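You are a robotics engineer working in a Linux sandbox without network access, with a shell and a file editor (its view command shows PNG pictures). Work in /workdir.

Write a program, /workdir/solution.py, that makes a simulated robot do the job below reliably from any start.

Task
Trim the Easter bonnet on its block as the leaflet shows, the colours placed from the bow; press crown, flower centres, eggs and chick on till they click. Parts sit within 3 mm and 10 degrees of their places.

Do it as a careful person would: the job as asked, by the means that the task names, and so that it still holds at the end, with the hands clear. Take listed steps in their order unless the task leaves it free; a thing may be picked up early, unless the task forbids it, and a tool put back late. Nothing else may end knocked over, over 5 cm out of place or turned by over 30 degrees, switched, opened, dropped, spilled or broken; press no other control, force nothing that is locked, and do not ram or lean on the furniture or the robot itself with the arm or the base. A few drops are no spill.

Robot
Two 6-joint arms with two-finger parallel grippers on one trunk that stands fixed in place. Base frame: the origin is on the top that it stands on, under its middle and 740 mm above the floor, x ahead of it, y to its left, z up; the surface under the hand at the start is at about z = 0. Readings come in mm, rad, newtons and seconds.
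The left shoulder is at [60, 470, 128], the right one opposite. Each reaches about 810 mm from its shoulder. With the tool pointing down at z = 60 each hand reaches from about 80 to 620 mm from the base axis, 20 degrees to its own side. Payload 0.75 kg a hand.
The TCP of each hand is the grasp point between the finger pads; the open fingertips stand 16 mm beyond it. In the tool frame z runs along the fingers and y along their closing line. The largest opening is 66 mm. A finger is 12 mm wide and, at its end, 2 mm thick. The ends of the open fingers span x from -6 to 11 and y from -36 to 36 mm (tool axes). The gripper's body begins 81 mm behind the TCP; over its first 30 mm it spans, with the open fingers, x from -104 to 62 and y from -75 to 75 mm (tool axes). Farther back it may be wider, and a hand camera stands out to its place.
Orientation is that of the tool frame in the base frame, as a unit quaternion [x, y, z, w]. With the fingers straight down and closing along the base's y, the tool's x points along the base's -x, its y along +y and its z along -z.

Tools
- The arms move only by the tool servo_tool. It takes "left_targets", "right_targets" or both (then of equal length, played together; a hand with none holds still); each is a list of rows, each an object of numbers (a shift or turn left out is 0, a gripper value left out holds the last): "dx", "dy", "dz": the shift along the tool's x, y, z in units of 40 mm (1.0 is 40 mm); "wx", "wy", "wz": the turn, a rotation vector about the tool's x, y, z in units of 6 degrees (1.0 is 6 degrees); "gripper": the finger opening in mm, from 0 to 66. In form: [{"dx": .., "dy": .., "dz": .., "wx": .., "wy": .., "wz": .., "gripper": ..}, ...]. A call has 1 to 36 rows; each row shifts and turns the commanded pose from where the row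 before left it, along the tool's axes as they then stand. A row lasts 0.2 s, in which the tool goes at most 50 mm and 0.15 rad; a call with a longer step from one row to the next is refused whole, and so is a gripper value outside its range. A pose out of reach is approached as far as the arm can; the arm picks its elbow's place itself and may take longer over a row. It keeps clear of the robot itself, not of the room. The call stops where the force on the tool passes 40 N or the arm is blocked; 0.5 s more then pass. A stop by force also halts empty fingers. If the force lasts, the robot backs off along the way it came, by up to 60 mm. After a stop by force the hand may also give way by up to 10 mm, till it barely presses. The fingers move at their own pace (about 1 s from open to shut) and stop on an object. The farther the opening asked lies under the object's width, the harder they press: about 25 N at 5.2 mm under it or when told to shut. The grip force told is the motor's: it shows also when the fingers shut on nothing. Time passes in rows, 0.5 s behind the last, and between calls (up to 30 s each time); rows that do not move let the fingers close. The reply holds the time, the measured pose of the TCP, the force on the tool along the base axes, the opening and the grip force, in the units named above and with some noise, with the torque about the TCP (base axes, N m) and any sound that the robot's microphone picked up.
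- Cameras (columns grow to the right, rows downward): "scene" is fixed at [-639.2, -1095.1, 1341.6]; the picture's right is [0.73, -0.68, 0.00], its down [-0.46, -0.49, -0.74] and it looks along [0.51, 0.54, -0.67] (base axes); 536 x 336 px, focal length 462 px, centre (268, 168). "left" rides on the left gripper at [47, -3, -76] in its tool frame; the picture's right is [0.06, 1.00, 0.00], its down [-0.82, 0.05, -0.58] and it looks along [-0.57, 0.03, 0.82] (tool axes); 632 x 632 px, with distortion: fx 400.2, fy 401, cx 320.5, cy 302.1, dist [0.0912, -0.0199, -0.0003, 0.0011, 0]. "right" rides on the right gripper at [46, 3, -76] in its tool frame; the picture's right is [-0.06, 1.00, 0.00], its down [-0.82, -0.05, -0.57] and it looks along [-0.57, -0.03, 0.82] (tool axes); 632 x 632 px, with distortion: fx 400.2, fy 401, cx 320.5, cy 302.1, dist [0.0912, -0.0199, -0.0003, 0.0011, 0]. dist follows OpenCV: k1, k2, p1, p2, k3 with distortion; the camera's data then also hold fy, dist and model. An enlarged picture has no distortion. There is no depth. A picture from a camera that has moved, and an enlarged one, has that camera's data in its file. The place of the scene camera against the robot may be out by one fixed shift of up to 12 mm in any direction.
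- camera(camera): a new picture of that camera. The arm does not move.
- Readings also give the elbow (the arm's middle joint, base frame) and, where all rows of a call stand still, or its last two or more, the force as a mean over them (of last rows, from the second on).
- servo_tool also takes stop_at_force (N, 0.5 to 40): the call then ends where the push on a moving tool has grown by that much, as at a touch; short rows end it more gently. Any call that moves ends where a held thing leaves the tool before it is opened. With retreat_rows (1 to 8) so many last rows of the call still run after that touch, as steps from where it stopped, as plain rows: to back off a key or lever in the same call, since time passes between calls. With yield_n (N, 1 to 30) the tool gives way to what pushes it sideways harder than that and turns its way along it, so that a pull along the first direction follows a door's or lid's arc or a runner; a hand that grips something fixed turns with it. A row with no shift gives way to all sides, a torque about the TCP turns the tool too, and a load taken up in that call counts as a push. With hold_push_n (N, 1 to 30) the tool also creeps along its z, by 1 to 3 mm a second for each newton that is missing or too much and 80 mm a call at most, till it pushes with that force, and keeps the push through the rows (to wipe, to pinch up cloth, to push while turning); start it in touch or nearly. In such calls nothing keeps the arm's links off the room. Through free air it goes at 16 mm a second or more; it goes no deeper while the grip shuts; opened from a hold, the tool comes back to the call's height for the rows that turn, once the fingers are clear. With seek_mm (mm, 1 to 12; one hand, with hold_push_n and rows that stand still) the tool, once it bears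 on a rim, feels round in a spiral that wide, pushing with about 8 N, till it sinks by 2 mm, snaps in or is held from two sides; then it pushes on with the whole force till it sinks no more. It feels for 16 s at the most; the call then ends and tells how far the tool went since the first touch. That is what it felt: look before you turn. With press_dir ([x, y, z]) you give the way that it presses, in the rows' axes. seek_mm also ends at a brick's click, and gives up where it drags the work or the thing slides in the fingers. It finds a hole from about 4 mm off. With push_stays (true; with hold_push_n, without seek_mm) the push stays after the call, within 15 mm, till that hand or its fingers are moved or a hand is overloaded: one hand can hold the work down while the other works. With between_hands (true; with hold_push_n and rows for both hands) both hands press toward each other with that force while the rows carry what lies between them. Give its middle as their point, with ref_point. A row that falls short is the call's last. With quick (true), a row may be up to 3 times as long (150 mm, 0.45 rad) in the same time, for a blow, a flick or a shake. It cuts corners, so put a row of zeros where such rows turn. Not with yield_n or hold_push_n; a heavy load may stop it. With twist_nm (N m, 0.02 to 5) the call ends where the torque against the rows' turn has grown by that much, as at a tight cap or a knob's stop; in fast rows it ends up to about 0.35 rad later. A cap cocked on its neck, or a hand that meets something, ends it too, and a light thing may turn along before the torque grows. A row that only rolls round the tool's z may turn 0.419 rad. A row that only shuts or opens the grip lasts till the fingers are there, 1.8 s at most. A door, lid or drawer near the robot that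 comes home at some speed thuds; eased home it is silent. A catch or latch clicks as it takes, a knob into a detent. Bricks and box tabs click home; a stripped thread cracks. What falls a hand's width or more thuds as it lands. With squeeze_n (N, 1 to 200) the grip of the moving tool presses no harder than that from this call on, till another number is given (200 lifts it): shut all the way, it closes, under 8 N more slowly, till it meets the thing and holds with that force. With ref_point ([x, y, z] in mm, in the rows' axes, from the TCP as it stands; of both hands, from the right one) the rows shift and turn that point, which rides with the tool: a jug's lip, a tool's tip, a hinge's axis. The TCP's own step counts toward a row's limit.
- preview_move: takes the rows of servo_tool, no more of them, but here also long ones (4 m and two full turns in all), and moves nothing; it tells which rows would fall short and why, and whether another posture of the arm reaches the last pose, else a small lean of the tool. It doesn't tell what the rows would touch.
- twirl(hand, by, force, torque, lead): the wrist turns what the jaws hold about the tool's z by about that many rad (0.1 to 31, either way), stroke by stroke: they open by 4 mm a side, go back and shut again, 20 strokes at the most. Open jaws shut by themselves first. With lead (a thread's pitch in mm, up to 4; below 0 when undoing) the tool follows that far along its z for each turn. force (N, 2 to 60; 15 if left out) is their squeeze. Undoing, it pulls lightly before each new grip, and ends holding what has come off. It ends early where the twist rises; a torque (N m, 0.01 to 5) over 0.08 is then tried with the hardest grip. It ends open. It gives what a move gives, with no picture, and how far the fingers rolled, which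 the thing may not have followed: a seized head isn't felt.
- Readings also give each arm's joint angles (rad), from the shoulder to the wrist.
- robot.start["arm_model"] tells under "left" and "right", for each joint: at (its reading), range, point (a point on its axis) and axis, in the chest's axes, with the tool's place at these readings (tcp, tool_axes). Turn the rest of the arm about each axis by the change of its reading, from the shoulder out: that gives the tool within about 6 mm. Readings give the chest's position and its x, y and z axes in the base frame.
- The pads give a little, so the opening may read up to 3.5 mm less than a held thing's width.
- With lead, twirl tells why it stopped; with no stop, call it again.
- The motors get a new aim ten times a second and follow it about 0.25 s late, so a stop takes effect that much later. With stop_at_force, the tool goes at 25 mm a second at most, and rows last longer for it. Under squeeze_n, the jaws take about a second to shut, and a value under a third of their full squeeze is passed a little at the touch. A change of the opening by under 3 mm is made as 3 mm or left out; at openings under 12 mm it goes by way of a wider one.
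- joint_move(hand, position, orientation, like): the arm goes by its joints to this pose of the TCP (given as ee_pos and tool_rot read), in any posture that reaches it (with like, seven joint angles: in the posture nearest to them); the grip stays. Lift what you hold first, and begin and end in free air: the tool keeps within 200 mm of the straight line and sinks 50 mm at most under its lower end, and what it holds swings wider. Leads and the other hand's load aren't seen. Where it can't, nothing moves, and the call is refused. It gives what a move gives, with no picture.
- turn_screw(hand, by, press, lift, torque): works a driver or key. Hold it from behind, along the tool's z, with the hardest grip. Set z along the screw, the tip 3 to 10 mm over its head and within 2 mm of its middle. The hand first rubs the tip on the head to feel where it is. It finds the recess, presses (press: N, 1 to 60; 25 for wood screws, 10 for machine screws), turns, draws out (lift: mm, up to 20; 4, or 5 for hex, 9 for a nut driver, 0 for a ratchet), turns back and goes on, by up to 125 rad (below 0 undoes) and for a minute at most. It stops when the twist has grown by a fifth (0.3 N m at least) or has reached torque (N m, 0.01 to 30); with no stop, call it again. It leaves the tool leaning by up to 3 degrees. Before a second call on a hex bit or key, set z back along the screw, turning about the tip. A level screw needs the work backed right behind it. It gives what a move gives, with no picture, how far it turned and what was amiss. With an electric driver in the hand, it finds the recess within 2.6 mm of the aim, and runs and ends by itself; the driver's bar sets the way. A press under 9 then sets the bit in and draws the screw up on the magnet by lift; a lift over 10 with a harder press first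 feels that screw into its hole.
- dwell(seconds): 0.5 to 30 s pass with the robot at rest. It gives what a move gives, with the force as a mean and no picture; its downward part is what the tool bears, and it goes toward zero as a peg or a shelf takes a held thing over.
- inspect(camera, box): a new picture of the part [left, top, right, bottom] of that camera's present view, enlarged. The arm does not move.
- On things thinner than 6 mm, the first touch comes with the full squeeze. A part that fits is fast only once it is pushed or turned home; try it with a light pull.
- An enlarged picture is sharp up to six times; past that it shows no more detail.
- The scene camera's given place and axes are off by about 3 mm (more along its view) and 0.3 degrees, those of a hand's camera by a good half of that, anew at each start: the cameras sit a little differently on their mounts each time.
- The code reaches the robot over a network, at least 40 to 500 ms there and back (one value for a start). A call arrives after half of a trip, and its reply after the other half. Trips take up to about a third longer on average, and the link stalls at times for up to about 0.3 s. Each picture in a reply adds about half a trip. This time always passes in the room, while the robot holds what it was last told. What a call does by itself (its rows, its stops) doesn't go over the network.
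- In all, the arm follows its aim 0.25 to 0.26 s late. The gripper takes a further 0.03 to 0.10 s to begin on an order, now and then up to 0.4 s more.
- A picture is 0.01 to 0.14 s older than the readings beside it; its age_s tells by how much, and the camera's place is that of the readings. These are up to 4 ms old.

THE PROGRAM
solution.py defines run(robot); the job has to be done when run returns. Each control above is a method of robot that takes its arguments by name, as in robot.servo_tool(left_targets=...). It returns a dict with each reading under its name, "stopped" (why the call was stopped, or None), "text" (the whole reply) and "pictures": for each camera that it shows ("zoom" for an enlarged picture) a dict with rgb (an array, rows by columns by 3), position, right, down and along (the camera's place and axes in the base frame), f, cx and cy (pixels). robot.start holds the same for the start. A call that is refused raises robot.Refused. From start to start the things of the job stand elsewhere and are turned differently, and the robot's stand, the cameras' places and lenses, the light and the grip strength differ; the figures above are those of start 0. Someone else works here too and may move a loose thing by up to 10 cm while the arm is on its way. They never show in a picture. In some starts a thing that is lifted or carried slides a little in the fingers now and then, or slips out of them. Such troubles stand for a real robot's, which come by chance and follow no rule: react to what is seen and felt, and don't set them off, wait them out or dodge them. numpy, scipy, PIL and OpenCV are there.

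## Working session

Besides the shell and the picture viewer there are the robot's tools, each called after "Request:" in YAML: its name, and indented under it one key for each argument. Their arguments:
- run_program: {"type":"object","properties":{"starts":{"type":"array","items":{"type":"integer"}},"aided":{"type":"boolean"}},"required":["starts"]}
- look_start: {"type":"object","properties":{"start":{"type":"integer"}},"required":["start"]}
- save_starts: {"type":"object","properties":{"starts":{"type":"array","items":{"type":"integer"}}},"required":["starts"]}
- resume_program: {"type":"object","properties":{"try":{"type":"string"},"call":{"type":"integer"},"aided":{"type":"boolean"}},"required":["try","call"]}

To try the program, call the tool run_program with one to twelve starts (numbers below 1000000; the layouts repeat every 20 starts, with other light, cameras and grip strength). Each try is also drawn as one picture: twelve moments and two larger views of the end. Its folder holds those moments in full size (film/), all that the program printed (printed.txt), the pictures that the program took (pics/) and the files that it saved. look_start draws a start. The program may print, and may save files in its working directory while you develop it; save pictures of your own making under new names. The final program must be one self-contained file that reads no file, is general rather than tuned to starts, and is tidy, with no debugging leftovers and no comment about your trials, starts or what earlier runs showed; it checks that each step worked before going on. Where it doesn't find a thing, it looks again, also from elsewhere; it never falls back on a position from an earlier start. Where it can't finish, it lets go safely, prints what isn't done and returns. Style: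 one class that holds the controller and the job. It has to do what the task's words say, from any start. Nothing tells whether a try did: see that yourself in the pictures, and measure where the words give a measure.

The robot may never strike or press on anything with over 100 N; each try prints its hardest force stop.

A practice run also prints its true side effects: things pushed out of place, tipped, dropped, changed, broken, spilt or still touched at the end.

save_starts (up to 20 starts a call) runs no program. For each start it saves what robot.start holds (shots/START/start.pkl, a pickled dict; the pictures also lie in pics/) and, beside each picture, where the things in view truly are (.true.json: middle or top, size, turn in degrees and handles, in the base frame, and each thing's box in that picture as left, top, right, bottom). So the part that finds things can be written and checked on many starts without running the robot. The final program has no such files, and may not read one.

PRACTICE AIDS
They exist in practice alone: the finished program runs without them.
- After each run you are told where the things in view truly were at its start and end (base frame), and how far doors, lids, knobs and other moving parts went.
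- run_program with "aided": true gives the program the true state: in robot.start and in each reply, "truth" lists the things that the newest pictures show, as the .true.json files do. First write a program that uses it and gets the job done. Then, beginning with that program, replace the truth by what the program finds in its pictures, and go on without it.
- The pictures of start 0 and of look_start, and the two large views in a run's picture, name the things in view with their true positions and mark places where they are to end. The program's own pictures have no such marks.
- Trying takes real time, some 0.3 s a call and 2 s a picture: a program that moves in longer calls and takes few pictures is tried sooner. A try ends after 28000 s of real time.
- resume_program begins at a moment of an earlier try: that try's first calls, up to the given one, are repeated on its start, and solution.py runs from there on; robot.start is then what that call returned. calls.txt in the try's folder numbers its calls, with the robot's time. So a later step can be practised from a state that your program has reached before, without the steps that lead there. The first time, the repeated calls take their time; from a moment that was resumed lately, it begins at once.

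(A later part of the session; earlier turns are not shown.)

```bash
cd /workdir; cat src/10_kin.py src/20_shapes.py
```

```text
"""Trim the Easter bonnet.  Lengths are in mm, angles in rad, poses are 4 x 4 matrices in the base frame."""
from types import SimpleNamespace

import cv2
import numpy as np
from scipy.spatial.transform import Rotation

DEG = np.pi / 180
UP = np.array([0., 0., 1.])

# ---------------------------------------------------------------- poses


def spin(axis, angle):
    """Rotation matrices about the x, y or z axis (0, 1, 2) for any array of angles."""
    c, s = np.cos(angle), np.sin(angle)
    i, j = (axis + 1) % 3, (axis + 2) % 3
    rot = np.zeros(np.shape(angle) + (3, 3))
    rot[..., axis, axis] = 1
    rot[..., i, i], rot[..., i, j], rot[..., j, i], rot[..., j, j] = c, -s, s, c
    return rot


def pose(pos=(0, 0, 0), rot=np.eye(3)):
    pos = np.asarray(pos, float)
    out = np.zeros(np.broadcast_shapes(pos.shape[:-1], rot.shape[:-2]) + (4, 4))
    out[..., :3, :3], out[..., :3, 3], out[..., 3, 3] = rot, pos, 1
    return out


def inv(frame):
    return np.linalg.inv(frame)


def carry(frame, points):
    return points @ np.swapaxes(frame[..., :3, :3], -1, -2) + frame[..., None, :3, 3]


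def shifted(frame, step):
    return pose(frame[..., :3, 3] + step, frame[..., :3, :3])


def turn(vector):
    return cv2.Rodrigues(np.asarray(vector, float))[0]


def nudged(frame, step):
    """The frame shifted by step[:3] and turned about its own origin by step[3:], both in base axes."""
    return pose(frame[:3, 3] + step[:3], turn(step[3:]) @ frame[:3, :3])


def gap(frame, start):
    """The step that nudges start into frame."""
    rot = Rotation.from_matrix(frame[:3, :3] @ start[:3, :3].T)
    return np.r_[frame[:3, 3] - start[:3, 3], rot.as_rotvec()]


def wrap(angle, period=2 * np.pi):
    return (angle + period / 2) % period - period / 2


def heading(vector):
    return np.arctan2(vector[..., 1], vector[..., 0])


def norm(vectors):
    return np.linalg.norm(vectors, axis=-1)


def tilt(frame):
    return np.arccos(np.clip(frame[..., 2, 2], -1, 1))


def downward(yaw, lean=0.):
    """Tool axes with the fingers down, leaning ahead along the heading yaw, and the camera behind them."""
    return spin(2, yaw) @ spin(1, np.pi - np.asarray(lean))


# ---------------------------------------------------------------- arms

HANDS = ("left", "right")
SHOULDER = {"left": np.array([60., 470., 128.]), "right": np.array([60., -470., 128.])}
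UPPER_ARM, FOREARM, HAND_LENGTH = np.array([59.5, 0., 300.]), 300., 199.8
JOINT_LOW = np.array([-2.9, -1.7, 0.42, -2.9, 0.3, -2.88])
JOINT_HIGH = np.array([2.9, 1.17, 3.0, 2.9, 2.1, 2.88])


def links(hand, q):
    """Pose of the TCP, and each joint's axis and a point on it, at the joint angles q."""
    waist = spin(2, q[..., 0])
    upper = waist @ spin(1, q[..., 1])
    fore = upper @ spin(1, q[..., 2])
    rolled = fore @ spin(2, q[..., 3])
    bent = rolled @ spin(1, q[..., 4])
    elbow = SHOULDER[hand] + upper @ UPPER_ARM
    wrist = elbow + FOREARM * fore[..., 2]
    shoulder = np.broadcast_to(SHOULDER[hand], elbow.shape)
    axes = np.stack([waist[..., 2], waist[..., 1], waist[..., 1], fore[..., 2], rolled[..., 1], bent[..., 2]], -2)
    points = np.stack([shoulder, shoulder, elbow, wrist, wrist, wrist], -2)
    return pose(wrist + HAND_LENGTH * bent[..., 2], bent @ spin(2, q[..., 5])), axes, points


def joints(hand, tool):
    """Joint angles (elbow up, wrist bent forward) for poses of the TCP; NaN where they are too far."""
    wrist = tool[..., :3, 3] - HAND_LENGTH * tool[..., :3, 2] - SHOULDER[hand]
    upper, crank = norm(UPPER_ARM), np.arctan2(UPPER_ARM[0], UPPER_ARM[2])
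    cos = (norm(wrist) ** 2 - upper ** 2 - FOREARM ** 2) / (2 * upper * FOREARM)
    bend = np.arccos(np.where(np.abs(cos) <= 1, cos, np.nan))
    rise = np.arctan2(norm(wrist[..., :2]), wrist[..., 2])
    rise = rise - np.arctan2(FOREARM * np.sin(bend), upper + FOREARM * np.cos(bend))
    rest = np.swapaxes(spin(2, heading(wrist)) @ spin(1, rise + bend), -1, -2) @ tool[..., :3, :3]
    return np.stack([heading(wrist), rise - crank, bend + crank, heading(rest[..., 2]), tilt(rest),
                     np.arctan2(rest[..., 2, 1], -rest[..., 2, 0])], -1)


# ---------------------------------------------------------------- shapes of the parts
# Each part's frame has its origin in the middle of its underside and z along its bore.


def circle(radius, z, count=48, at=(0, 0)):
    angle = np.arange(count) * 2 * np.pi / count
    return np.c_[at[0] + radius * np.cos(angle), at[1] + radius * np.sin(angle), np.full(count, float(z))]


def lathe(profile, count=36, at=(0, 0)):
    return np.vstack([circle(radius, z, count, at) for radius, z in profile])


def ball(centre, radii):
    return lathe([(np.sin(a), np.cos(a)) for a in np.linspace(0.1, np.pi - 0.1, 12)], 24) * radii + centre


def crease(radius, z, facing=(0, 1)):
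    """A circular edge, seen from the side that its face (outward, upward) is turned to."""
    return circle(radius, z), circle(*facing)


def shape(solids, creases, radius, height, period=0., marks=()):
    """Convex solids by colour (None is the part's own), sharp circles, and the turn that leaves the part alike."""
    return SimpleNamespace(solids=solids, creases=creases, radius=radius, height=height, period=period, marks=marks)


def cup(dish, root, slope, length, curl, widths, radius, height):
    """A disc with six petals; the first one points along x."""
    along, inward = np.array([np.cos(slope), 0, np.sin(slope)]), np.array([-np.sin(slope), 0, np.cos(slope)])
    stations = [0.1, 0.3, 0.45, 0.6, 0.72, 0.82, 0.9, 0.96, 1.]
    petal = np.array([[root, side * width, 0] + along * station * length + inward * (layer + curl * (side * width) ** 2)
                      for station, width in zip(stations, widths) for side in (-1, 0, 1) for layer in (0, 0.3)])
    solids = [petal @ spin(2, k * np.pi / 3).T for k in range(6)] + [lathe(dish)]
    return shape({None: solids}, [crease(2.65, FLOOR)], radius, height, np.pi / 3)


def tube(outer, inner, height):
    stave = np.array([[r * np.cos(a), r * np.sin(a), z] for r in (outer, inner) for a in (-0.11, 0, 0.11)
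                      for z in (0, height)])
    staves = [stave @ spin(2, k * np.pi / 15).T for k in range(30)]
    return shape({None: staves}, [crease(inner, height), crease(outer, height)], outer, height)


def pin(angle, foot, top, orbit):
    at = (orbit * np.cos(angle), orbit * np.sin(angle))
    return lathe([(2, foot), (2, top - 2.2), (0.9, top)], 12, at)


def bow_loop(side):
    return np.array([[83.2 + end * half, side * y, z] for end in (-1, 1) for half, y in ((5.4, 10.6), (1.8, 0)) for z in (2, 6.8)])


BLOCK_TOP, SHEET, FLOOR, CROWN_TOP, ORBIT = 39.5, 2.4, 1.8, 33.1, 66.
STEM_TOP, PEG_TOP, CROWN_PIN_TOP = 25., 19.7, 51.5
SHAPES = {
    "block": shape({None: [lathe([(78, 0), (78, 35.9), (74.4, BLOCK_TOP)], 120), lathe([(21.1, 40), (21.1, 55), (10, 67)])]},
                   [crease(76.2, 37.7)], 78., 67.),
    "brim": shape({None: [lathe([(95, 0), (95, SHEET)], 150)], "red": [bow_loop(-1), bow_loop(1)],
                   "darker": [pin((20 + 60 * k) * DEG, 6, STEM_TOP if k % 2 else PEG_TOP, ORBIT) for k in range(6)]},
                  [crease(21, 17.4), crease(23.5, 17.4)], 95., 26., 2 * np.pi),
    "crown": shape({None: [lathe([(27.5, 0), (27.5, 25.4), (25.4, CROWN_TOP)], 60)], "darker": [pin(0, 35, CROWN_PIN_TOP, 0)]},
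                   [crease(25.4, CROWN_TOP)], 27.5, 52.),
    "band": tube(31.1, 28.2, 13.1),
    "leaf": cup([(19.5, 0), (22.3, 4.5)], 18.9, 0.739, 15.1, -0.004, [11.4, 11, 10.3, 8.9, 7.4, 5.7, 3.9, 2.1, 0.6], 30., 12.),
    "large": cup([(13.5, 0), (17, 6)], 11.5, 0.842, 21.1, 0.004, [8.5, 9, 8.9, 10.3, 9.6, 8.3, 6.6, 4.5, 1.7], 25.5, 17.),
    "small": cup([(8.7, 0), (11, 6)], 8.2, 1.085, 17.9, 0.01, [5.3, 6.4, 5.8, 6.7, 6.2, 5.4, 4.3, 2.9, 1.1], 16.5, 17.),
    "centre": shape({None: [lathe([(6, 0), (7.3, 3.6), (7.8, 9.1), (8.1, 14.9), (7.9, 20.4), (6.6, 24)])]},
                    [crease(6.6, 24), crease(6, 0, (0, -1))], 8., 24.),
    "egg": shape({None: [lathe([(6.5, 0), (10, 3.4), (12.1, 8.1), (12.7, 13.6), (12.1, 18.7), (10.4, 23.8), (8.2, 28.2),
                                (5.5, 31.6), (0.2, 33.9)])]},
                 [crease(12.5, 13.5, (1, 0)), crease(12.5, 16, (1, 0)), crease(6.5, 0, (0, -1))], 12.7, 34.,
                 marks=[crease(12.5, 14.8, (1, 0))]),
    "nest": shape({None: [lathe([(17.9, 2.5), (21.8, 5.6), (22.4, 8), (19.2, 12.5)])]},
                  [crease(2.7, 2.1), crease(16.8, 12.5)], 22.5, 13.),
    "chick": shape({None: [lathe([(8, 0), (11.3, 3.5), (13.2, 9), (13.9, 15), (11.7, 21), (7, 26)]), ball([1.9, 0, 31.1], 9.4),
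                           ball([0, 11.9, 14.5], [6.5, 2.2, 4.2]), ball([0, -11.9, 14.5], [6.5, 2.2, 4.2])]},
                   [crease(8, 0, (0, -1))], 13.5, 40., 2 * np.pi)}
FINGERTIP = np.array([3.7, 0., 17.])    # between the very ends of the fingers, in the tool frame


def finger_section(back):
    """Corners of a finger's cross-section that far back from its end, with y counted from the end's inner face."""
    return np.array([[x, y, FINGERTIP[2] - back] for x in (-1.1 - 0.384 * back, 8.5 + 0.203 * back)
                     for y in (0.109 * back, 1.8 + 0.435 * back)])


def fingers(opening, backs=(0, 20, 40, 60)):
    finger = np.vstack([finger_section(back) for back in backs]) + [0, opening / 2, 0]
    return shape({None: [finger, finger * [1, -1, 1]]}, [], 0, 0)
```

```bash
cd /workdir; cat src/50_job.py
```

```text
# ---------------------------------------------------------------- the job

# The leaflet's steps: the part, and the angle of its pin counter-clockwise from the bow (None: in the middle).
STEMS, PEGS = (80, 200, 320), (20, 140, 260)
STEPS = [(("brim", "straw"), None), (("crown", "straw"), None), (("band", "lilac"), None),
         *((("leaf", "green"), angle) for angle in STEMS),
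         *((("large", colour), angle) for colour, angle in zip(("pink", "lilac", "purple"), STEMS)),
         *((("small", colour), angle) for colour, angle in zip(("purple", "white", "pink"), STEMS)),
         *((("centre", "gold"), angle) for angle in STEMS),
         *((("egg", colour), angle) for colour, angle in zip(("blue", "orange", "lime"), PEGS)),
         (("nest", "brown"), None), (("chick", "gold"), None)]
# For each part: the height of its seat over the brim's underside, that of the tip it slips over, and its turn from the bow.
SEATS = {"brim": (0, 27.5, 0), "crown": (SHEET, 27.5, 0), "band": (SHEET, SHEET + CROWN_TOP, 0),
         "leaf": (SHEET, STEM_TOP, 30), "large": (SHEET + FLOOR, STEM_TOP, 0), "small": (SHEET + 2 * FLOOR, STEM_TOP, 30),
         "centre": (SHEET + 3 * FLOOR, STEM_TOP, 0), "egg": (SHEET, PEG_TOP, 0),
         "nest": (SHEET + CROWN_TOP, SHEET + CROWN_PIN_TOP, 0), "chick": (SHEET + CROWN_TOP + 2, SHEET + CROWN_PIN_TOP, 0)}
CLICKING = ("crown", "centre", "egg", "chick")
# Places to look from: bearing and distance from the shoulder, height, and the tool's lean, roll and sideways lean.
HOME = (10, 300, 300, 0, 0, 0)
LOOKOUTS = [(10, 300, 310, -8, 0, 0), (35, 290, 310, -8, 0, 0), (60, 300, 300, -10, 30, 10), (85, 330, 290, -5, -30, -10),
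            (85, 460, 230, 0, 60, 0), (65, 480, 220, 0, -70, 20), (50, 420, 260, -5, -110, 0), (45, 380, 250, -10, 70, -25),
            (20, 350, 280, -5, 120, 0), (10, 330, 300, 0, 90, 0), (10, 400, 260, -5, 60, 0), (40, 460, 260, 25, 0, 0)]
ROW_UNITS = np.repeat([40, 6 * DEG], 3)
FRESHEN = np.array([0, 0, 0, 0, 0, 0.035])
SAG = np.array([0, -2.6, -4.5, -12, -12, 0]) / 1000     # how far each joint's aim has to lead it for each N m of weight
STICK = np.array([5, 9, 8, 3, 2.5, 5.5]) / 1000         # and how far to overcome its friction


def lookout(hand, bearing, distance, height, lean, roll, side):
    """Joint angles for a place to look from; the left arm's are mirrored."""
    bearing, roll, side = np.array([bearing, roll, side]) * DEG * (-1 if hand == "left" else 1)
    rot = spin(2, bearing) @ spin(0, side) @ downward(0, lean * DEG) @ spin(2, roll)
    return joints(hand, pose(SHOULDER[hand] * [1, 1, 0] + spin(2, bearing) @ [distance, 0, height], rot))


def seat_of(step, brim):
    (kind, _), angle = step
    height, _, twist = SEATS[kind]
    place = spin(2, (angle or 0) * DEG) @ [ORBIT * (angle is not None), 0, height]
    return brim @ standing(place, twist * DEG)


class Milliner:
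    """Drives both arms and trims the bonnet."""

    def __init__(self, robot):
        self.robot = robot
        self.q, self.command, self.opening, self.given_mounts, self.tables = {}, {}, {}, {}, {}
        self.lead = {hand: np.array([-STICK, STICK]) for hand in HANDS}
        self.errors = {hand: np.zeros(len(ERROR_SPREAD)) for hand in HANDS}
        self.things, self.field, self.hand, self.held = [], None, "left", None
        self.read(robot.start)
        for hand in HANDS:
            self.given_mounts[hand] = inv(links(hand, self.q[hand])[0]) @ given_frame(robot.start["pictures"][hand])
        self.mounts = dict(self.given_mounts)

    def note(self, *words):
        pass

    def show(self, *words):
        pass

    # ------------------------------------------------------------ moving

    def read(self, reply):
        self.reply = reply
        for hand in HANDS:
            rot = Rotation.from_quat(reply[hand + "_tool_rot"]).as_matrix()
            self.q[hand] = joints(hand, pose(reply[hand + "_ee_pos"], rot))
            self.opening[hand] = reply[hand + "_grip_width"]

    def tool(self):
        return true_tool(self.hand, self.q[self.hand], self.errors[self.hand])

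    def solve(self, tools, hand=None):
        return true_joints(hand or self.hand, tools, self.errors[hand or self.hand])

    def play(self, aims, opening=None, **options):
        """Send the working arm through these joint aims, one a row. False if it was stopped."""
        hand = self.hand
        for first in range(0, len(aims), 36):
            rows, command = [], self.command[hand]
            for tool in links(hand, aims[first:first + 36])[0]:
                step = gap(inv(command) @ tool, pose())
                step = np.r_[step[:3].round(1), step[3:].round(3)]
                command = command @ nudged(pose(), step)
                rows.append(dict(zip(("dx", "dy", "dz", "wx", "wy", "wz"), (step / ROW_UNITS).tolist())))
            if opening is not None:
                rows[0]["gripper"] = float(np.clip(opening, 0, WIDEST))
            self.read(self.robot.servo_tool(**{hand + "_targets": rows}, **options))
            self.command[hand] = links(hand, self.q[hand])[0] if self.reply["stopped"] else command
            if self.reply["stopped"]:
                self.note("stopped", self.reply["stopped"])
                return False
        return True

    def follow(self, path, pace, opening=None, learn=False):
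        """Move along a joint path at that many mm a row, leading the soft joints by what weight and friction take.

        The arm only takes up a new aim that differs enough from its last, so the hand rolls a little at the end."""
        if leeway(path).min() < -0.1:
            raise RuntimeError("the way is out of reach")
        lead, walked = self.lead[self.hand], np.r_[0, np.cumsum(strides(self.hand, path))]
        ease = 0.3 * (walked[-1] > 2 * pace)
        count = int(np.ceil(walked[-1] / pace * (1 + ease)))
        shares = np.arange(1, count + 1) / count
        shares = shares - ease * np.sin(2 * np.pi * shares) / (2 * np.pi)
        rows = np.array([np.interp(shares * walked[-1], walked, joint) for joint in path.T]).T
        ways = np.clip(np.diff(rows, axis=0, prepend=path[:1]) * count / 0.0004, -1, 1)
        rows = np.vstack([rows, rows[-1] + FRESHEN, rows[-1], rows[-1]])
        ways = np.vstack([ways, ways[-1], ways[-1], np.zeros(6)])
        moved = self.play(rows + SAG * gravity(self.hand, rows) + lead.mean(0) + ways * (lead[1] - lead[0]) / 2, opening)
        if moved and learn:
            short = np.clip(path[-1] - self.q[self.hand], -0.004, 0.004) * [1, 1, 1, 1, 1, 0]
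            lead += 0.7 * short * np.array([ways[-2] == -1, ways[-2] == 1])
        return moved

    def glide(self, tool, pace=10., opening=None, learn=False):
        """Move the TCP straight to that pose."""
        return self.follow(self.solve(between(self.tool(), tool)), pace, opening, learn)

    def settle(self, tool, tolerance=0.4):
        """Bring the TCP to that pose through free air, and correct it till the fingertips are there."""
        for attempt in range(6):
            off = norm(carry(tool, FINGERTIP[None]) - carry(self.tool(), FINGERTIP[None]))[0]
            self.note("settle", attempt, gap(tool, self.tool())[:3])
            if off < tolerance and norm(gap(tool, self.tool())[3:]) < 0.02:
                break
            self.glide(tool, learn=True)

    def set_fingers(self, opening, **options):
        self.play(joints(self.hand, self.command[self.hand])[None], opening, **options)

    def room(self, *ignored):
        posts = [posts_of(thing) for thing in self.things if all(thing is not other for other in (*ignored, self.held))]
        return SimpleNamespace(field=self.field, posts=np.vstack([np.zeros((0, 4)), *posts]))

    def route(self, goal, opening):
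        """The best joint path to these joint angles that clears the room: lifted and drawn in as far as it needs to be."""
        hand, room, balls = self.hand, self.room(), hand_balls(opening)
        if self.held:
            balls = np.vstack([balls, np.c_[carry(self.held.hold, part_balls(self.held.kind)[:, :3]), np.zeros(30)]])
        ends = np.array([self.q[hand], goal])
        tools, best = true_tool(hand, ends, self.errors[hand]), (np.inf, None)
        inward = (SHOULDER[hand] - tools[:, :3, 3]) * [1, 1, 0]
        for level, pull in ((level, pull) for level in (0, 60, 85, 110, 140, 180, 240) for pull in (0, 0.1, 0.25)):
            lifted = shifted(tools, np.maximum(level - tools[:, 2, 3:], 0) * UP + pull * inward)
            corners = np.vstack([ends[0], self.solve(lifted) if level or pull else ends, ends[1]])
            if leeway(corners[1:3]).min() < min(0, leeway(ends).min()) - 0.01:
                continue
            path = np.vstack([np.linspace(a, b, n, endpoint=False) for a, b, n in zip(corners, corners[1:], (8, 50, 8))] + [goal])
            free = leeway_in(room, true_tool(hand, path, self.errors[hand]), balls)
            steps = strides(hand, path)
            walked = np.r_[0, np.cumsum(steps)]
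            wanted = np.minimum(14, np.minimum(free[0] + 0.3 * walked, free[-1] + 0.3 * (walked[-1] - walked)))
            cost = walked[-1] + 40 * max(0, np.max(wanted - free)) ** 2
            best = min(best, (cost, path), key=lambda pair: pair[0])
        self.note("route", round(best[0]), round(strides(hand, best[1]).sum()))
        return best[1]

    def travel(self, goal, opening=None):
        """Go to these joint angles, clear of all things."""
        path = self.route(goal, max(opening or 0, self.opening[self.hand]))
        return self.follow(path, 20 if self.held else 26, opening)

    def use(self, hand):
        """Let this hand do the work, with the other one out of its way."""
        if hand != self.hand:
            self.travel(lookout(self.hand, *HOME))
            self.hand = hand

    # ------------------------------------------------------------ looking

    def picture(self):
        return self.robot.camera(camera=self.hand)["pictures"][self.hand]

    def view_of(self, hand, picture):
        view = make_view(picture, self.tables[hand])
        view.hand, view.q = hand, joints(hand, view.frame @ inv(self.given_mounts[hand]))
        return view

    def place_view(self, view):
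        view.tool = true_tool(view.hand, view.q, self.errors[view.hand])
        view.frame = view.tool @ self.mounts[view.hand]
        hide(view, fingers(self.opening[view.hand], (0, 20, 40, 60, 85)), view.tool)
        return view

    def look(self):
        return self.place_view(self.view_of(self.hand, self.picture()))

    def start_up(self):
        for self.hand in HANDS[::-1]:
            q = lookout(self.hand, *HOME)
            tool = links(self.hand, q)[0]
            like = np.insert(q * ([-1, 1, 1, -1, 1, -1] if self.hand == "left" else 1), 2, 0)
            self.read(self.robot.joint_move(hand=self.hand, position=tool[:3, 3].tolist(), like=like.tolist(),
                                            orientation=Rotation.from_matrix(tool[:3, :3]).as_quat().tolist()))
            self.command[self.hand] = tool

    def survey(self):
        """Look the table over with both hands; from that, learn the arms' errors, the things' places and the room."""
        views = []
        for self.hand in HANDS:
            pictures = []
            for place in [*LOOKOUTS, HOME]:
                self.follow(np.linspace(self.q[self.hand], lookout(self.hand, *place), 20), 26)
                pictures += [self.picture()] if place != HOME else []
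            self.tables[self.hand] = table_colour(pictures)
            own = [self.view_of(self.hand, picture) for picture in pictures]
            self.mounts[self.hand] = mount_by_fingers(own, self.mounts[self.hand], WIDEST)
            views += [self.place_view(view) for view in own]
        plain = [sort for sort in COUNT if sort[0] not in ROLLING]
        for doubt, sorts in ((1., [sort for sort in plain if sort[0] in ("block", "brim", "large", "leaf")]), (0.2, plain)):
            sightings = [found for view in views for found in spot(view, sorts, doubt)]
            sure = [found for found in sightings if found.quality > 0.6 and found.bare > 0.4 and found.shown > 0.45]
            self.errors = calibrate(sure, self.mounts, self.errors)[0]
            local = [inv(found.view.frame) @ found.frame for found in sightings]
            views = [self.place_view(view) for view in views]
            for found, frame in zip(sightings, local):
                found.frame = found.view.frame @ frame
        sightings += [found for view in views for found in spot(view, [sort for sort in COUNT if sort[0] in ROLLING])]
        self.things = gather(sightings, views)
        for thing in self.things:
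            thing.step = None
        self.heights = chart_room(views, self.things)
        self.field = distance_field(self.heights)

    def the(self, kind):
        return next(thing for thing in self.things if thing.kind == kind)

    def without(self, view, things):
        """The picture with these things blotted out."""
        view = SimpleNamespace(**{**vars(view), "label": view.label.copy()})
        for thing in things:
            hide(view, SHAPES[thing.kind], view.tool @ thing.hold if thing is self.held else thing.frame, 4)
        return view

    def refit(self, view, thing, around=20):
        """Find the resting thing anew near its place. False if the picture doesn't show it there."""
        form, (kind, colour) = SHAPES[thing.kind], thing.sort
        place = middle(kind, thing.frame) - UP * (form.radius if tilt(thing.frame) > 1 else form.height / 2)
        starts = [thing.frame] + [found.frame for found in [examine(view, thing.sort, place, around)] if found]
        if kind == "centre":
            starts += [frame @ pose(UP * form.height, spin(0, np.pi)) for frame in starts if tilt(frame) > 1]
        fits = [judge(view, thing.sort, fit([view], form, colour, frame, slack_of(kind, frame) + [0, 0, 1, 0, 0, 0],
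                                            (12, 6, 4, 2.5, 2))) for frame in starts]
        best = max(fits, key=lambda found: found.quality)
        self.note("refit", kind, np.array([found.quality for found in fits]), gap(best.frame, thing.frame), best.shown)
        self.show(view, (kind, best.frame))
        if best.quality > 0.4:
            thing.frame = best.frame
        return best.quality > 0.4

    def check_hold(self, view):
        """Find anew how the part sits in the fingers. False if it isn't there."""
        thing, local = self.held, SimpleNamespace(**{**vars(view), "frame": self.mounts[self.hand]})
        found = fit([local], SHAPES[thing.kind], thing.sort[1], thing.hold, [2, 0.7, 1, 0.02, 0.08, 0.05], (12, 6, 4, 2.5, 2))
        judge(local, thing.sort, found)
        self.note("hold", found.share, found.filled, gap(found.frame, thing.hold), self.opening[self.hand])
        self.show(view, (thing.kind, view.tool @ found.frame))
        thing.hold = found.frame
        return self.opening[self.hand] > 0.5 * GRIPS[thing.kind][2] and found.filled > 0.5

    def check_bonnet(self, views, kind):
        """Find the block, brim or crown anew, and move what sits on it along."""
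        base = self.the(kind)
        on_top = [thing for thing in self.things if thing is self.held or thing.step and thing.kind not in ("brim", kind)]
        views = [self.without(view, [thing for thing in on_top if thing.kind != "band" or kind == "brim"]) for view in views]
        found = fit(views, SHAPES[kind], base.sort[1], base.frame, [5, 5, 1.5, 0.008, 0.008, 0.1], (12, 8, 4, 2.5, 2))
        self.note("bonnet", kind, found.share, found.points, gap(found.frame, base.frame))
        self.show(views[-1], (kind, found.frame), *([(self.held.kind, views[-1].tool @ self.held.hold)] if self.held else []))
        change = found.frame @ inv(base.frame)
        for thing in self.things:
            if thing is base or thing.step:
                thing.frame = change @ thing.frame
        return found

    # ------------------------------------------------------------ planning

    def effort(self, hand, tools, widths, room):
        """What it costs the hand to work at these poses: near its limits, leaning or close to things. Infinite if it can't."""
        cost, able = np.full(len(tools), np.inf), np.flatnonzero(lean_of(tools) < MAX_LEAN)
        spare = np.minimum(*(leeway(self.solve(shifted(tools[able], UP * lift), hand)) for lift in (0, HOVER + 10)))
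        for width in np.unique(widths[able]):
            mine = (spare > 0.04) & (widths[able] == width)
            if mine.any():
                chosen = tools[able[mine]]
                free = leeway_in(room, chosen, hand_balls(min(width + 8, WIDEST)))
                cost[able[mine]] = 0.4 / spare[mine] + 3 * lean_of(chosen) ** 2 + np.where(free > -2.5, 5 * np.exp(-free / 2), np.inf)
        return cost

    def best_move(self, thing, frame, goals, onward, room, seating=False):
        """The cheapest way to take the part from that pose and put it at one of the goals, each with its onward cost."""
        tools, widths = grips(thing.kind, frame)
        best = SimpleNamespace(cost=np.inf)
        for hand in HANDS:
            taking = self.effort(hand, tools, widths, self.room(thing))
            able = np.flatnonzero(taking < best.cost)
            puts = goals[:, None] @ inv(frame) @ tools[able]
            cost = self.effort(hand, puts.reshape(-1, 4, 4), np.tile(widths[able], len(goals)), room).reshape(puts.shape[:2])
            cost += taking[able] + np.reshape(onward, (-1, 1)) + 0.3 * (hand != self.hand)
            cost += 0.1 * np.arccos(np.clip(np.sum(puts[..., :3, 1] * tools[able, :3, 1], -1), -1, 1))
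            if seating:
                cost += np.where(lean_of(puts) < SEAT_LEAN, 10 * lean_of(puts) ** 2, np.inf)
            if cost.size and cost.min() < best.cost:
                goal, k = np.unravel_index(cost.argmin(), cost.shape)
                best = SimpleNamespace(cost=cost.min(), hand=hand, tool=tools[able[k]], width=widths[able[k]], goal=goals[goal],
                                       seating=seating)
        return best

    def free_spots(self, thing, count=7):
        """Open places on the table, away from the bonnet but near to it and to the part."""
        spots = np.array([[x, y, 0.] for x in range(110, 480, 15) for y in range(-330, 560, 15)])
        room, block = self.room(thing), self.the("block").frame[:3, 3]
        free = np.minimum(clearance(room, spots[:, None]), norm(spots - block) - 105)
        score = np.minimum(free, 75) - 0.07 * (norm(spots - block) + norm(spots - thing.frame[:3, 3]))
        chosen = []
        for k in np.argsort(-score):
            if free[k] > SHAPES[thing.kind].radius + 12 and all(norm(spots[k] - spot) > 90 for spot in chosen):
                chosen.append(spots[k])
        return chosen[:count]

    def seat_room(self, thing, step):
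        return self.room(thing, *(other for other in self.things if other.step and other.step[1] == step[1]
                                  and other.kind in ("leaf", "large", "small", "nest")))

    def seat(self, step):
        """Where the step's part belongs."""
        kind, brim = step[0][0], self.the("brim")
        if kind in ("nest", "chick") and self.the("crown").step:
            return seat_of(step, pose(self.the("crown").frame[:3, 3] - UP * SHEET, brim.frame[:3, :3]))
        return seat_of(step, brim.frame if brim.step else standing(self.the("block").frame[:3, 3] + UP * BLOCK_TOP, 0))

    def plan(self, thing, step, direct=True):
        """The part's next move: to its seat, else upright onto the table, else onto its side where it can be stood up."""
        seats, room, seat_room = variants(thing.kind, self.seat(step)), self.room(thing), self.seat_room(thing, step)
        best = self.best_move(thing, thing.frame, seats, 0, seat_room, True) if direct else SimpleNamespace(cost=np.inf)
        if best.cost < 12 or thing.kind == "brim":
            return best
        spots, yaws = self.free_spots(thing), np.arange(24) * np.pi / 12
        onward = [6 + self.best_move(thing, standing(spot, 0), seats, 0, seat_room, True).cost for spot in spots]
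        uprights = np.array([standing(spot, yaws) for spot in spots])
        moves = [best, self.best_move(thing, thing.frame, uprights.reshape(-1, 4, 4), np.repeat(onward, len(yaws)), room)]
        if min(move.cost for move in moves) > 30 and tilt(thing.frame) > 1:
            raised = shifted(thing.frame, UP * SHAPES[thing.kind].radius - middle(thing.kind, thing.frame))
            for k in np.argsort(onward)[:3]:
                goals = uprights[k, ::2] @ raised
                later = [6 + self.best_move(thing, goal, uprights[k], onward[k], room).cost for goal in goals]
                moves.append(self.best_move(thing, thing.frame, goals, later, room))
        self.note("plan", np.array([move.cost for move in moves]))
        return min(moves, key=lambda move: move.cost)

    # ------------------------------------------------------------ handling

    def pick(self, thing, move):
        """Look at the part from close by, take it and lift it. False if it wasn't as expected or didn't come along."""
        self.use(move.hand)
        opening, form, planned = min(move.width + 8, WIDEST), SHAPES[thing.kind], thing.frame
        self.travel(self.solve(shifted(move.tool, UP * (110 if thing.kind == "brim" else HOVER))), opening)
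        if not self.refit(self.look(), thing):
            return False
        tools, _ = grips(thing.kind, thing.frame)
        tool = min(tools, key=lambda tool: norm(gap(tool, move.tool)[3:]))
        if norm(gap(tool, move.tool)[:3]) > 12 or thing.frame[:3, 2] @ planned[:3, 2] < 0.9:
            return False
        top = np.max(posts_of(thing)[:, 3]) if thing.kind != "crown" else CROWN_TOP
        above = shifted(tool, UP * (top + 5 - carry(tool, FINGERTIP[None])[0, 2]))
        self.settle(above, 0.8)
        self.glide(tool, 6)
        self.settle(tool, 0.8)
        view = self.look()
        self.show(view, (thing.kind, thing.frame))
        self.set_fingers(0)
        self.note("gripped", thing.kind, self.opening[self.hand], self.reply[self.hand + "_finger_force"], gap(self.tool(), tool))
        self.held, thing.hold, thing.step = thing, inv(self.tool()) @ thing.frame, None
        thing.hold[1, 3] -= middle(thing.kind, thing.hold)[1]
        self.glide(shifted(self.tool(), UP * 30), 8)
        return self.check_hold(self.look())

    def carry_to(self, frame):
        return frame @ inv(self.held.hold)

    def let_go(self, rise=30):
        """Open the fingers a little and draw them off upward."""
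        thing, self.held = self.held, None
        thing.frame = self.tool() @ thing.hold
        self.set_fingers(self.opening[self.hand] + 8)
        self.glide(shifted(self.tool(), UP * rise), 7)

    def put(self, goal):
        """Set the held part down on the table."""
        thing = self.held
        self.travel(self.solve(self.carry_to(shifted(goal, UP * 25))))
        if not self.check_hold(self.look()):
            return False
        self.settle(self.carry_to(shifted(goal, UP * 6)), 1.)
        self.glide(self.carry_to(shifted(goal, UP * -1)), 3)
        self.note("put", gap(self.tool() @ thing.hold, goal))
        self.let_go(HOVER)
        return True

    def slip_on(self, step, goal):
        """Bring the held part over its pin or post and lower it."""
        thing, (height, tip, _) = self.held, SEATS[self.held.kind]
        base = "block" if thing.kind == "brim" else "crown" if thing.kind in ("band", "nest", "chick") else "brim"
        lift = UP * (tip - height + 3)

        def aim():
            return min(variants(thing.kind, self.seat(step)), key=lambda seat: norm(gap(seat, goal)[3:]))

        over = self.carry_to(shifted(goal, lift))
        self.travel(self.solve(shifted(over, UP * 20 - over[:3, 0] * [1, 1, 0] * (SHAPES[thing.kind].radius * (base != "block") + 8))))
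        views = [self.look()]
        if not self.check_hold(views[0]):
            return False
        if base != "block":
            self.check_bonnet(views, base)
        self.glide(self.carry_to(shifted(aim(), lift + UP * 12)))
        self.settle(self.carry_to(shifted(aim(), lift)), 1.)
        views.append(self.look())
        self.check_hold(views[-1])
        if base != "block":
            self.check_bonnet(views, base)
        self.settle(self.carry_to(shifted(aim(), lift)))
        self.glide(self.carry_to(shifted(aim(), lift - UP * 10)), 3)
        self.note("entered", gap(self.tool() @ thing.hold, shifted(aim(), lift - UP * 10)), self.reply[self.hand + "_force"])
        self.glide(self.carry_to(shifted(aim(), UP * -0.5)), 4)
        self.note("lowered", gap(self.tool() @ thing.hold, aim()), self.reply[self.hand + "_force"])
        self.check_hold(self.look())
        return True
```

```bash
cd /workdir; cat src/30_vision.py
```

```text
# ---------------------------------------------------------------- pictures

TABLE_RGB = np.array([106., 122., 133.])
# Stretches of log(red / green) and log(blue / green), counted from the table's, that each colour covers.
HUES = {"table": (-0.03, 0.02, 0.03, -0.03), "white": (0.14, -0.12, 0.2, -0.2), "blue": (-0.2, 0.15, -0.36, 0.23),
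        "purple": (0.28, 0.36, 0.48, 0.72), "lilac": (0.25, 0.1, 0.36, 0.29), "pink": (0.42, 0., 0.68, 0.07),
        "red": (0.95, 0.15, 1.25, 0.35), "orange": (0.66, -0.58, 0.8, -0.92), "brown": (0.37, -0.24, 0.5, -0.42),
        "wood": (0.36, -0.42, 0.5, -0.62), "straw": (0.23, -0.43, 0.29, -0.7), "gold": (0.3, -0.92, 0.32, -1.3),
        "green": (-0.1, -0.34, -0.5, -0.59), "lime": (-0.28, -0.56, -0.47, -0.7)}
LABEL = {name: k for k, name in enumerate([*HUES, "dark"])}
AKIN = {"green": ["lime"], "lime": ["green"], "wood": ["brown"], "brown": ["wood"]}
FRINGE = {"straw": ["white"], "gold": ["straw"], "wood": ["straw"], "orange": ["brown", "red"]}    # what rims and shaded sides look like


def hue_table():
    grid = np.stack(np.meshgrid(*[np.arange(-160, 160) / 100] * 2, indexing="ij"), -1)
    away = []
    for ends in HUES.values():
        start, span = np.array(ends[:2]), np.subtract(ends[2:], ends[:2])
        away.append(norm(grid - start - np.clip((grid - start) @ span / (span @ span), 0, 1)[..., None] * span))
    return np.argmin(away, 0).astype(np.uint8)


HUE_TABLE = hue_table()


def table_colour(pictures):
    """The table's colour in one camera's pictures: the most common bluish tint between the picture's top and the fingers."""
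    pixels = np.vstack([cv2.blur(p["rgb"], (5, 5))[:200:4, ::4].reshape(-1, 3) for p in pictures]).astype(float)
    pixels = pixels[pixels.mean(1) > 0.6 * np.median(pixels.mean(1))]
    blue = np.log((pixels[:, 2] + 8) / (pixels[:, 0] + 8))
    return np.median(pixels[np.abs(blue - np.percentile(blue, 80)) < 0.08], 0)


def given_frame(picture):
    left, _, right = np.linalg.svd(np.array([picture["right"], picture["down"], picture["along"]], float).T)
    return pose(picture["position"], left @ right)


def make_view(picture, table):
    rgb = cv2.GaussianBlur(picture["rgb"].astype(np.float32), (0, 0), 0.7) * np.float32(TABLE_RGB / table)
    log = np.log(cv2.GaussianBlur(rgb, (0, 0), 0.7) + 8) - np.float32(np.log(TABLE_RGB + 8))
    red, blue = log[..., 0] - log[..., 1], log[..., 2] - log[..., 1]
    label = HUE_TABLE[np.clip(red * 100 + 160.5, 0, 319).astype(int), np.clip(blue * 100 + 160.5, 0, 319).astype(int)]
    label[(label <= LABEL["white"]) & (log.mean(2) < -0.8)] = LABEL["dark"]
    return SimpleNamespace(rgb=rgb, label=label, frame=given_frame(picture), size=np.array(label.shape[::-1]),
                           focal=np.array([picture["f"], picture.get("fy", picture["f"])]),
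                           centre=np.array([picture["cx"], picture["cy"]]) - 0.5,
                           dist=np.array(picture.get("dist", np.zeros(5)), float))


def project(view, points):
    local = (points - view.frame[:3, 3]) @ view.frame[:3, :3]
    x, y = np.moveaxis(local[..., :2] / np.maximum(local[..., 2:], 1.), -1, 0)
    k1, k2, p1, p2 = view.dist[:4]
    r2 = np.minimum(x * x + y * y, 2.)
    gain = 1 + k1 * r2 + k2 * r2 * r2
    return np.stack([x * gain + 2 * p1 * x * y + p2 * (r2 + 2 * x * x),
                     y * gain + 2 * p2 * x * y + p1 * (r2 + 2 * y * y)], -1) * view.focal + view.centre


def at_height(view, pixel, z):
    """Where the ray through a pixel meets the level z; None if it doesn't."""
    matrix = np.array([[view.focal[0], 0, view.centre[0]], [0, view.focal[1], view.centre[1]], [0, 0, 1]])
    ray = view.frame[:3, :3] @ np.r_[cv2.undistortPoints(np.array([[pixel]], float), matrix, view.dist)[0, 0], 1]
    return view.frame[:3, 3] + ray * (z - view.frame[2, 3]) / ray[2] if ray[2] < -0.2 * norm(ray) else None


def labels_at(view, pixels):
    """Colour labels at the pixels; what lies off the picture counts as dark, like the fingers."""
    index = np.rint(pixels).astype(int)
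    inside = ((index >= 0) & (index < view.size)).all(-1)
    index = np.where(inside[..., None], index, 0)
    return np.where(inside, view.label[index[..., 1], index[..., 0]], LABEL["dark"])


def is_colour(labels, colour, fringe=False):
    names = [colour, *AKIN.get(colour, []), *(FRINGE.get(colour, []) if fringe else [])]
    return np.isin(np.arange(len(LABEL)), [LABEL[name] for name in names])[labels]


def outline(view, solids, frame):
    """Points of the part, with their picture normals, along the outline that convex solids have together."""
    points, normals, pixels, polygons = [], [], [], []
    for solid in solids:
        flat = project(view, carry(frame, solid))
        hull = cv2.convexHull(flat.astype(np.float32), returnPoints=False)[:, 0]
        after = np.roll(hull, -1)
        side = flat[after] - flat[hull]
        length = norm(side) + 1e-9
        ends = np.r_[0, np.cumsum(length)]
        count = int(np.clip(ends[-1] / 3, 8, 240))
        walked = (np.arange(count) + 0.5) * ends[-1] / count
        k = np.searchsorted(ends, walked) - 1
        share = ((walked - ends[k]) / length[k])[:, None]
        points.append(solid[hull[k]] * (1 - share) + solid[after[k]] * share)
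        pixels.append(flat[hull[k]] + side[k] * share)
        normals.append(side[k, ::-1] * [1, -1] / length[k, None])
        polygons.append(np.rint(np.clip(flat[hull], -4000, 4000) * 16).astype(np.int32))
    points, normals, pixels = np.vstack(points), np.vstack(normals), np.vstack(pixels)
    covered = np.zeros(view.label.shape, np.uint8)
    for polygon in polygons:
        cv2.fillConvexPoly(covered, polygon, 1, shift=4)
    beyond = np.clip(np.rint(pixels + 2 * normals), 0, view.size - 1).astype(int)
    free = covered[beyond[:, 1], beyond[:, 0]] == 0
    return points[free], normals[free]


def facing(view, ring, frame):
    points, faces = ring
    sight = carry(inv(frame), view.frame[None, :3, 3]) - points
    return np.sum(sight * faces, 1) > 0.3 * norm(sight)


def find_edges(view, points, normals, reach, colour):
    """Look along each normal for an edge: one that leaves the colour (or a "darker" thing), else the sharpest.

    Returns the pixels found, where one was found, and where the picture was clear enough to tell."""
    start = project(view, points)
    step = max(0.5, reach / 12)
    offsets = np.arange(-np.ceil(reach / step) - 6, np.ceil(reach / step) + 7) * step
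    line = start[:, None] + normals[:, None] * offsets[:, None]
    profile = cv2.remap(view.rgb, *np.moveaxis(np.float32(line), -1, 0), cv2.INTER_LINEAR, borderMode=cv2.BORDER_REPLICATE)
    slope = norm(profile[:, 2:] - profile[:, :-2]) / (2 * step)
    before, peak, after = slope[:, 4:-6], slope[:, 5:-5], slope[:, 6:-4]
    score = np.minimum(peak, 12 + peak / 4) * ((peak >= before) & (peak > after) & (peak > 2.5))
    score = score / (1 + (offsets[6:-6] / reach) ** 2)
    labels = labels_at(view, line)
    dark = labels == LABEL["dark"]
    hidden = dark[:, 11:-1] & dark[:, 12:] | dark[:, :-12] & dark[:, 1:-11]
    hidden &= colour != "dark"
    if colour in ("dark", "darker"):
        score = score * ((profile[:, 7:-5] - profile[:, 5:-7]).sum(-1) > 0)
    elif colour:
        own = is_colour(labels, colour, True).astype(float)
        inner = (own[:, :-12] + own[:, 2:-10] + own[:, 4:-8]) / 3
        outer = (own[:, 8:-4] + own[:, 10:-2] + own[:, 12:]) / 3
        score = score * np.minimum(1, 1.5 * inner) * (1 - 0.85 * outer)
    rows, best = np.arange(len(start)), score.argmax(1)
    before, peak, after = before[rows, best], peak[rows, best], after[rows, best]
    offset = offsets[6:-6][best] + step * np.clip((before - after) / np.minimum(2 * (before - 2 * peak + after), -1e-6), -1, 1)
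    found = (score[rows, best] > 0.6) & ~hidden[rows, best]
    return start + normals * offset[:, None], found, found | ~hidden[:, hidden.shape[1] // 2]


def match_edges(view, form, colour, frame, reach):
    """Rows of [point of the part, picture normal, pixel found, is of the outline], and the outline's clear length."""
    rows, clear = [np.zeros((0, 8))], 0
    for tint, solids in form.solids.items():
        points, normals = outline(view, solids, frame)
        if len(points) and (tint is None or reach <= 8):
            pixels, found, seen = find_edges(view, carry(frame, points), normals, reach, tint or colour)
            rows.append(np.c_[points, normals, pixels, np.full(len(points), tint is None)][found])
            clear += seen.sum() * (tint is None)
    scale = view.focal[0] / norm(frame[:3, 3] - view.frame[:3, 3])
    for ring in form.creases if reach <= 4 else ():
        flat = project(view, carry(frame, ring[0]))
        along = np.roll(flat, -1, 0) - np.roll(flat, 1, 0)
        keep = facing(view, ring, frame)
        keep &= np.arange(len(keep)) % max(1, int(5 / np.mean(norm(along)) + 0.5)) == 0
        if keep.any() and scale > 1.5:
            normals = along[keep, ::-1] * [1, -1] / (norm(along[keep])[:, None] + 1e-9)
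            pixels, found, _ = find_edges(view, carry(frame, ring[0][keep]), normals, min(reach, 0.8 * scale), None)
            rows.append(np.c_[ring[0][keep], normals, pixels, np.zeros(keep.sum())][found])
    return np.vstack(rows), clear


def misfit(view, rows, frame):
    """How far the matched edges lie off the part's, and how that changes with a nudge of the part."""
    points = carry(frame, rows[:, :3])
    across = np.sum(project(view, points + np.vstack([np.zeros(3), np.eye(3) / 100])[:, None]) * rows[:, 3:5], -1)
    pull = (across[1:] - across[0]).T * 100
    return np.sum(rows[:, 5:7] * rows[:, 3:5], 1) - across[0], np.c_[pull, np.cross(points - frame[:3, 3], pull)]


def fit(views, form, colour, frame, slack, reaches=(8, 4, 2.5, 2)):
    """Lay the part's edges on those of the pictures, letting its pose give by about slack (three shifts, three turns).

    Returns its pose, the information on that, the share of the clear outline that fits, and how many points do."""
    prior, firmness = frame, np.diag(1 / np.square(slack))
    for reach in reaches:
        matches = [match_edges(view, form, colour, frame, reach) for view in views]
        for width in (reach / 2, reach / 4, reach / 5):
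            information, pull, good = np.zeros((6, 6)), firmness @ gap(prior, frame), 0
            for view, (rows, _) in zip(views, matches):
                error, slope = misfit(view, rows, frame)
                weight = min(1, 50 / (len(rows) + 1)) / (width ** 2 + error ** 2) * width ** 2 / (width ** 2 + error ** 2)
                information += slope.T @ (slope * weight[:, None])
                pull += slope.T @ (error * weight)
                good += np.sum((np.abs(error) < 1.) * rows[:, 7])
            frame = nudged(frame, np.linalg.solve(information + firmness, pull))
    return SimpleNamespace(frame=frame, information=information, points=good,
                           share=good / (sum(clear for _, clear in matches) + 3))


def search(view, form, colour, stances, around):
    """Slide the part's silhouette over the picture, by up to around mm from each of these poses (all at one spot).

    Returns (agreement from -1 to 1, pose) for each of them, the best first."""
    middle = carry(stances[0], np.array([[0, 0, form.height / 2]]))[0]
    sight = middle - view.frame[:3, 3]
    grain = max(form.radius, form.height / 2) / 20
    axes = np.linalg.qr(np.c_[sight, view.frame[:3, :2]])[0]
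    axes = (axes * np.sign(axes[:, 0] @ sight))[:, [1, 2, 0]]
    half, margin = 30, int(around / grain) + 1
    lens = SimpleNamespace(frame=pose(view.frame[:3, 3], axes), focal=norm(sight) / grain, centre=half, dist=np.zeros(5))
    steps = np.arange(-half - margin, half + margin + 1) * grain
    labels = labels_at(view, project(view, middle + steps[:, None] * axes[:, 0] + steps[:, None, None] * axes[:, 1]))
    clear = np.float32(labels != LABEL["dark"])
    own = np.float32(is_colour(labels, colour))
    exact = np.float32(labels == LABEL[colour])
    results = []
    for stance in stances:
        body = np.zeros((2 * half + 1,) * 2, np.uint8)
        for solid in form.solids[None]:
            hull = cv2.convexHull(np.float32(project(lens, carry(stance, solid))))
            cv2.fillConvexPoly(body, np.int32(hull * 16), 1, shift=4)
        body = cv2.erode(body, np.ones((2, 2)), anchor=(0, 0)) & cv2.erode(body, np.ones((2, 2)), anchor=(1, 1))
        rim = np.float32(cv2.dilate(body, np.ones((7, 7))) - body)
        body = np.float32(body)
        overlap = lambda image, mask: cv2.matchTemplate(image, mask / mask.sum(), cv2.TM_CCORR)
        score = overlap(own * 0.8 + exact * 0.2 + (1 - clear) * 0.55, body) - 0.5 * overlap(own + (1 - clear) * 0.3, rim)
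        for ring in form.marks:
            mark = np.zeros_like(body)
            dots = np.rint(project(lens, carry(stance, ring[0][facing(view, ring, stance)]))).astype(int)
            mark[dots[:, 1], dots[:, 0]] = 1
            if len(dots):
                score += 0.3 * overlap(clear - own, mark)
        row, column = np.unravel_index(score.argmax(), score.shape)
        ray = sight + ((column - margin) * axes[:, 0] + (row - margin) * axes[:, 1]) * grain
        results.append((float(score.max()), shifted(stance, ray * sight[2] / ray[2] - sight)))
    return sorted(results, key=lambda result: -result[0])
```

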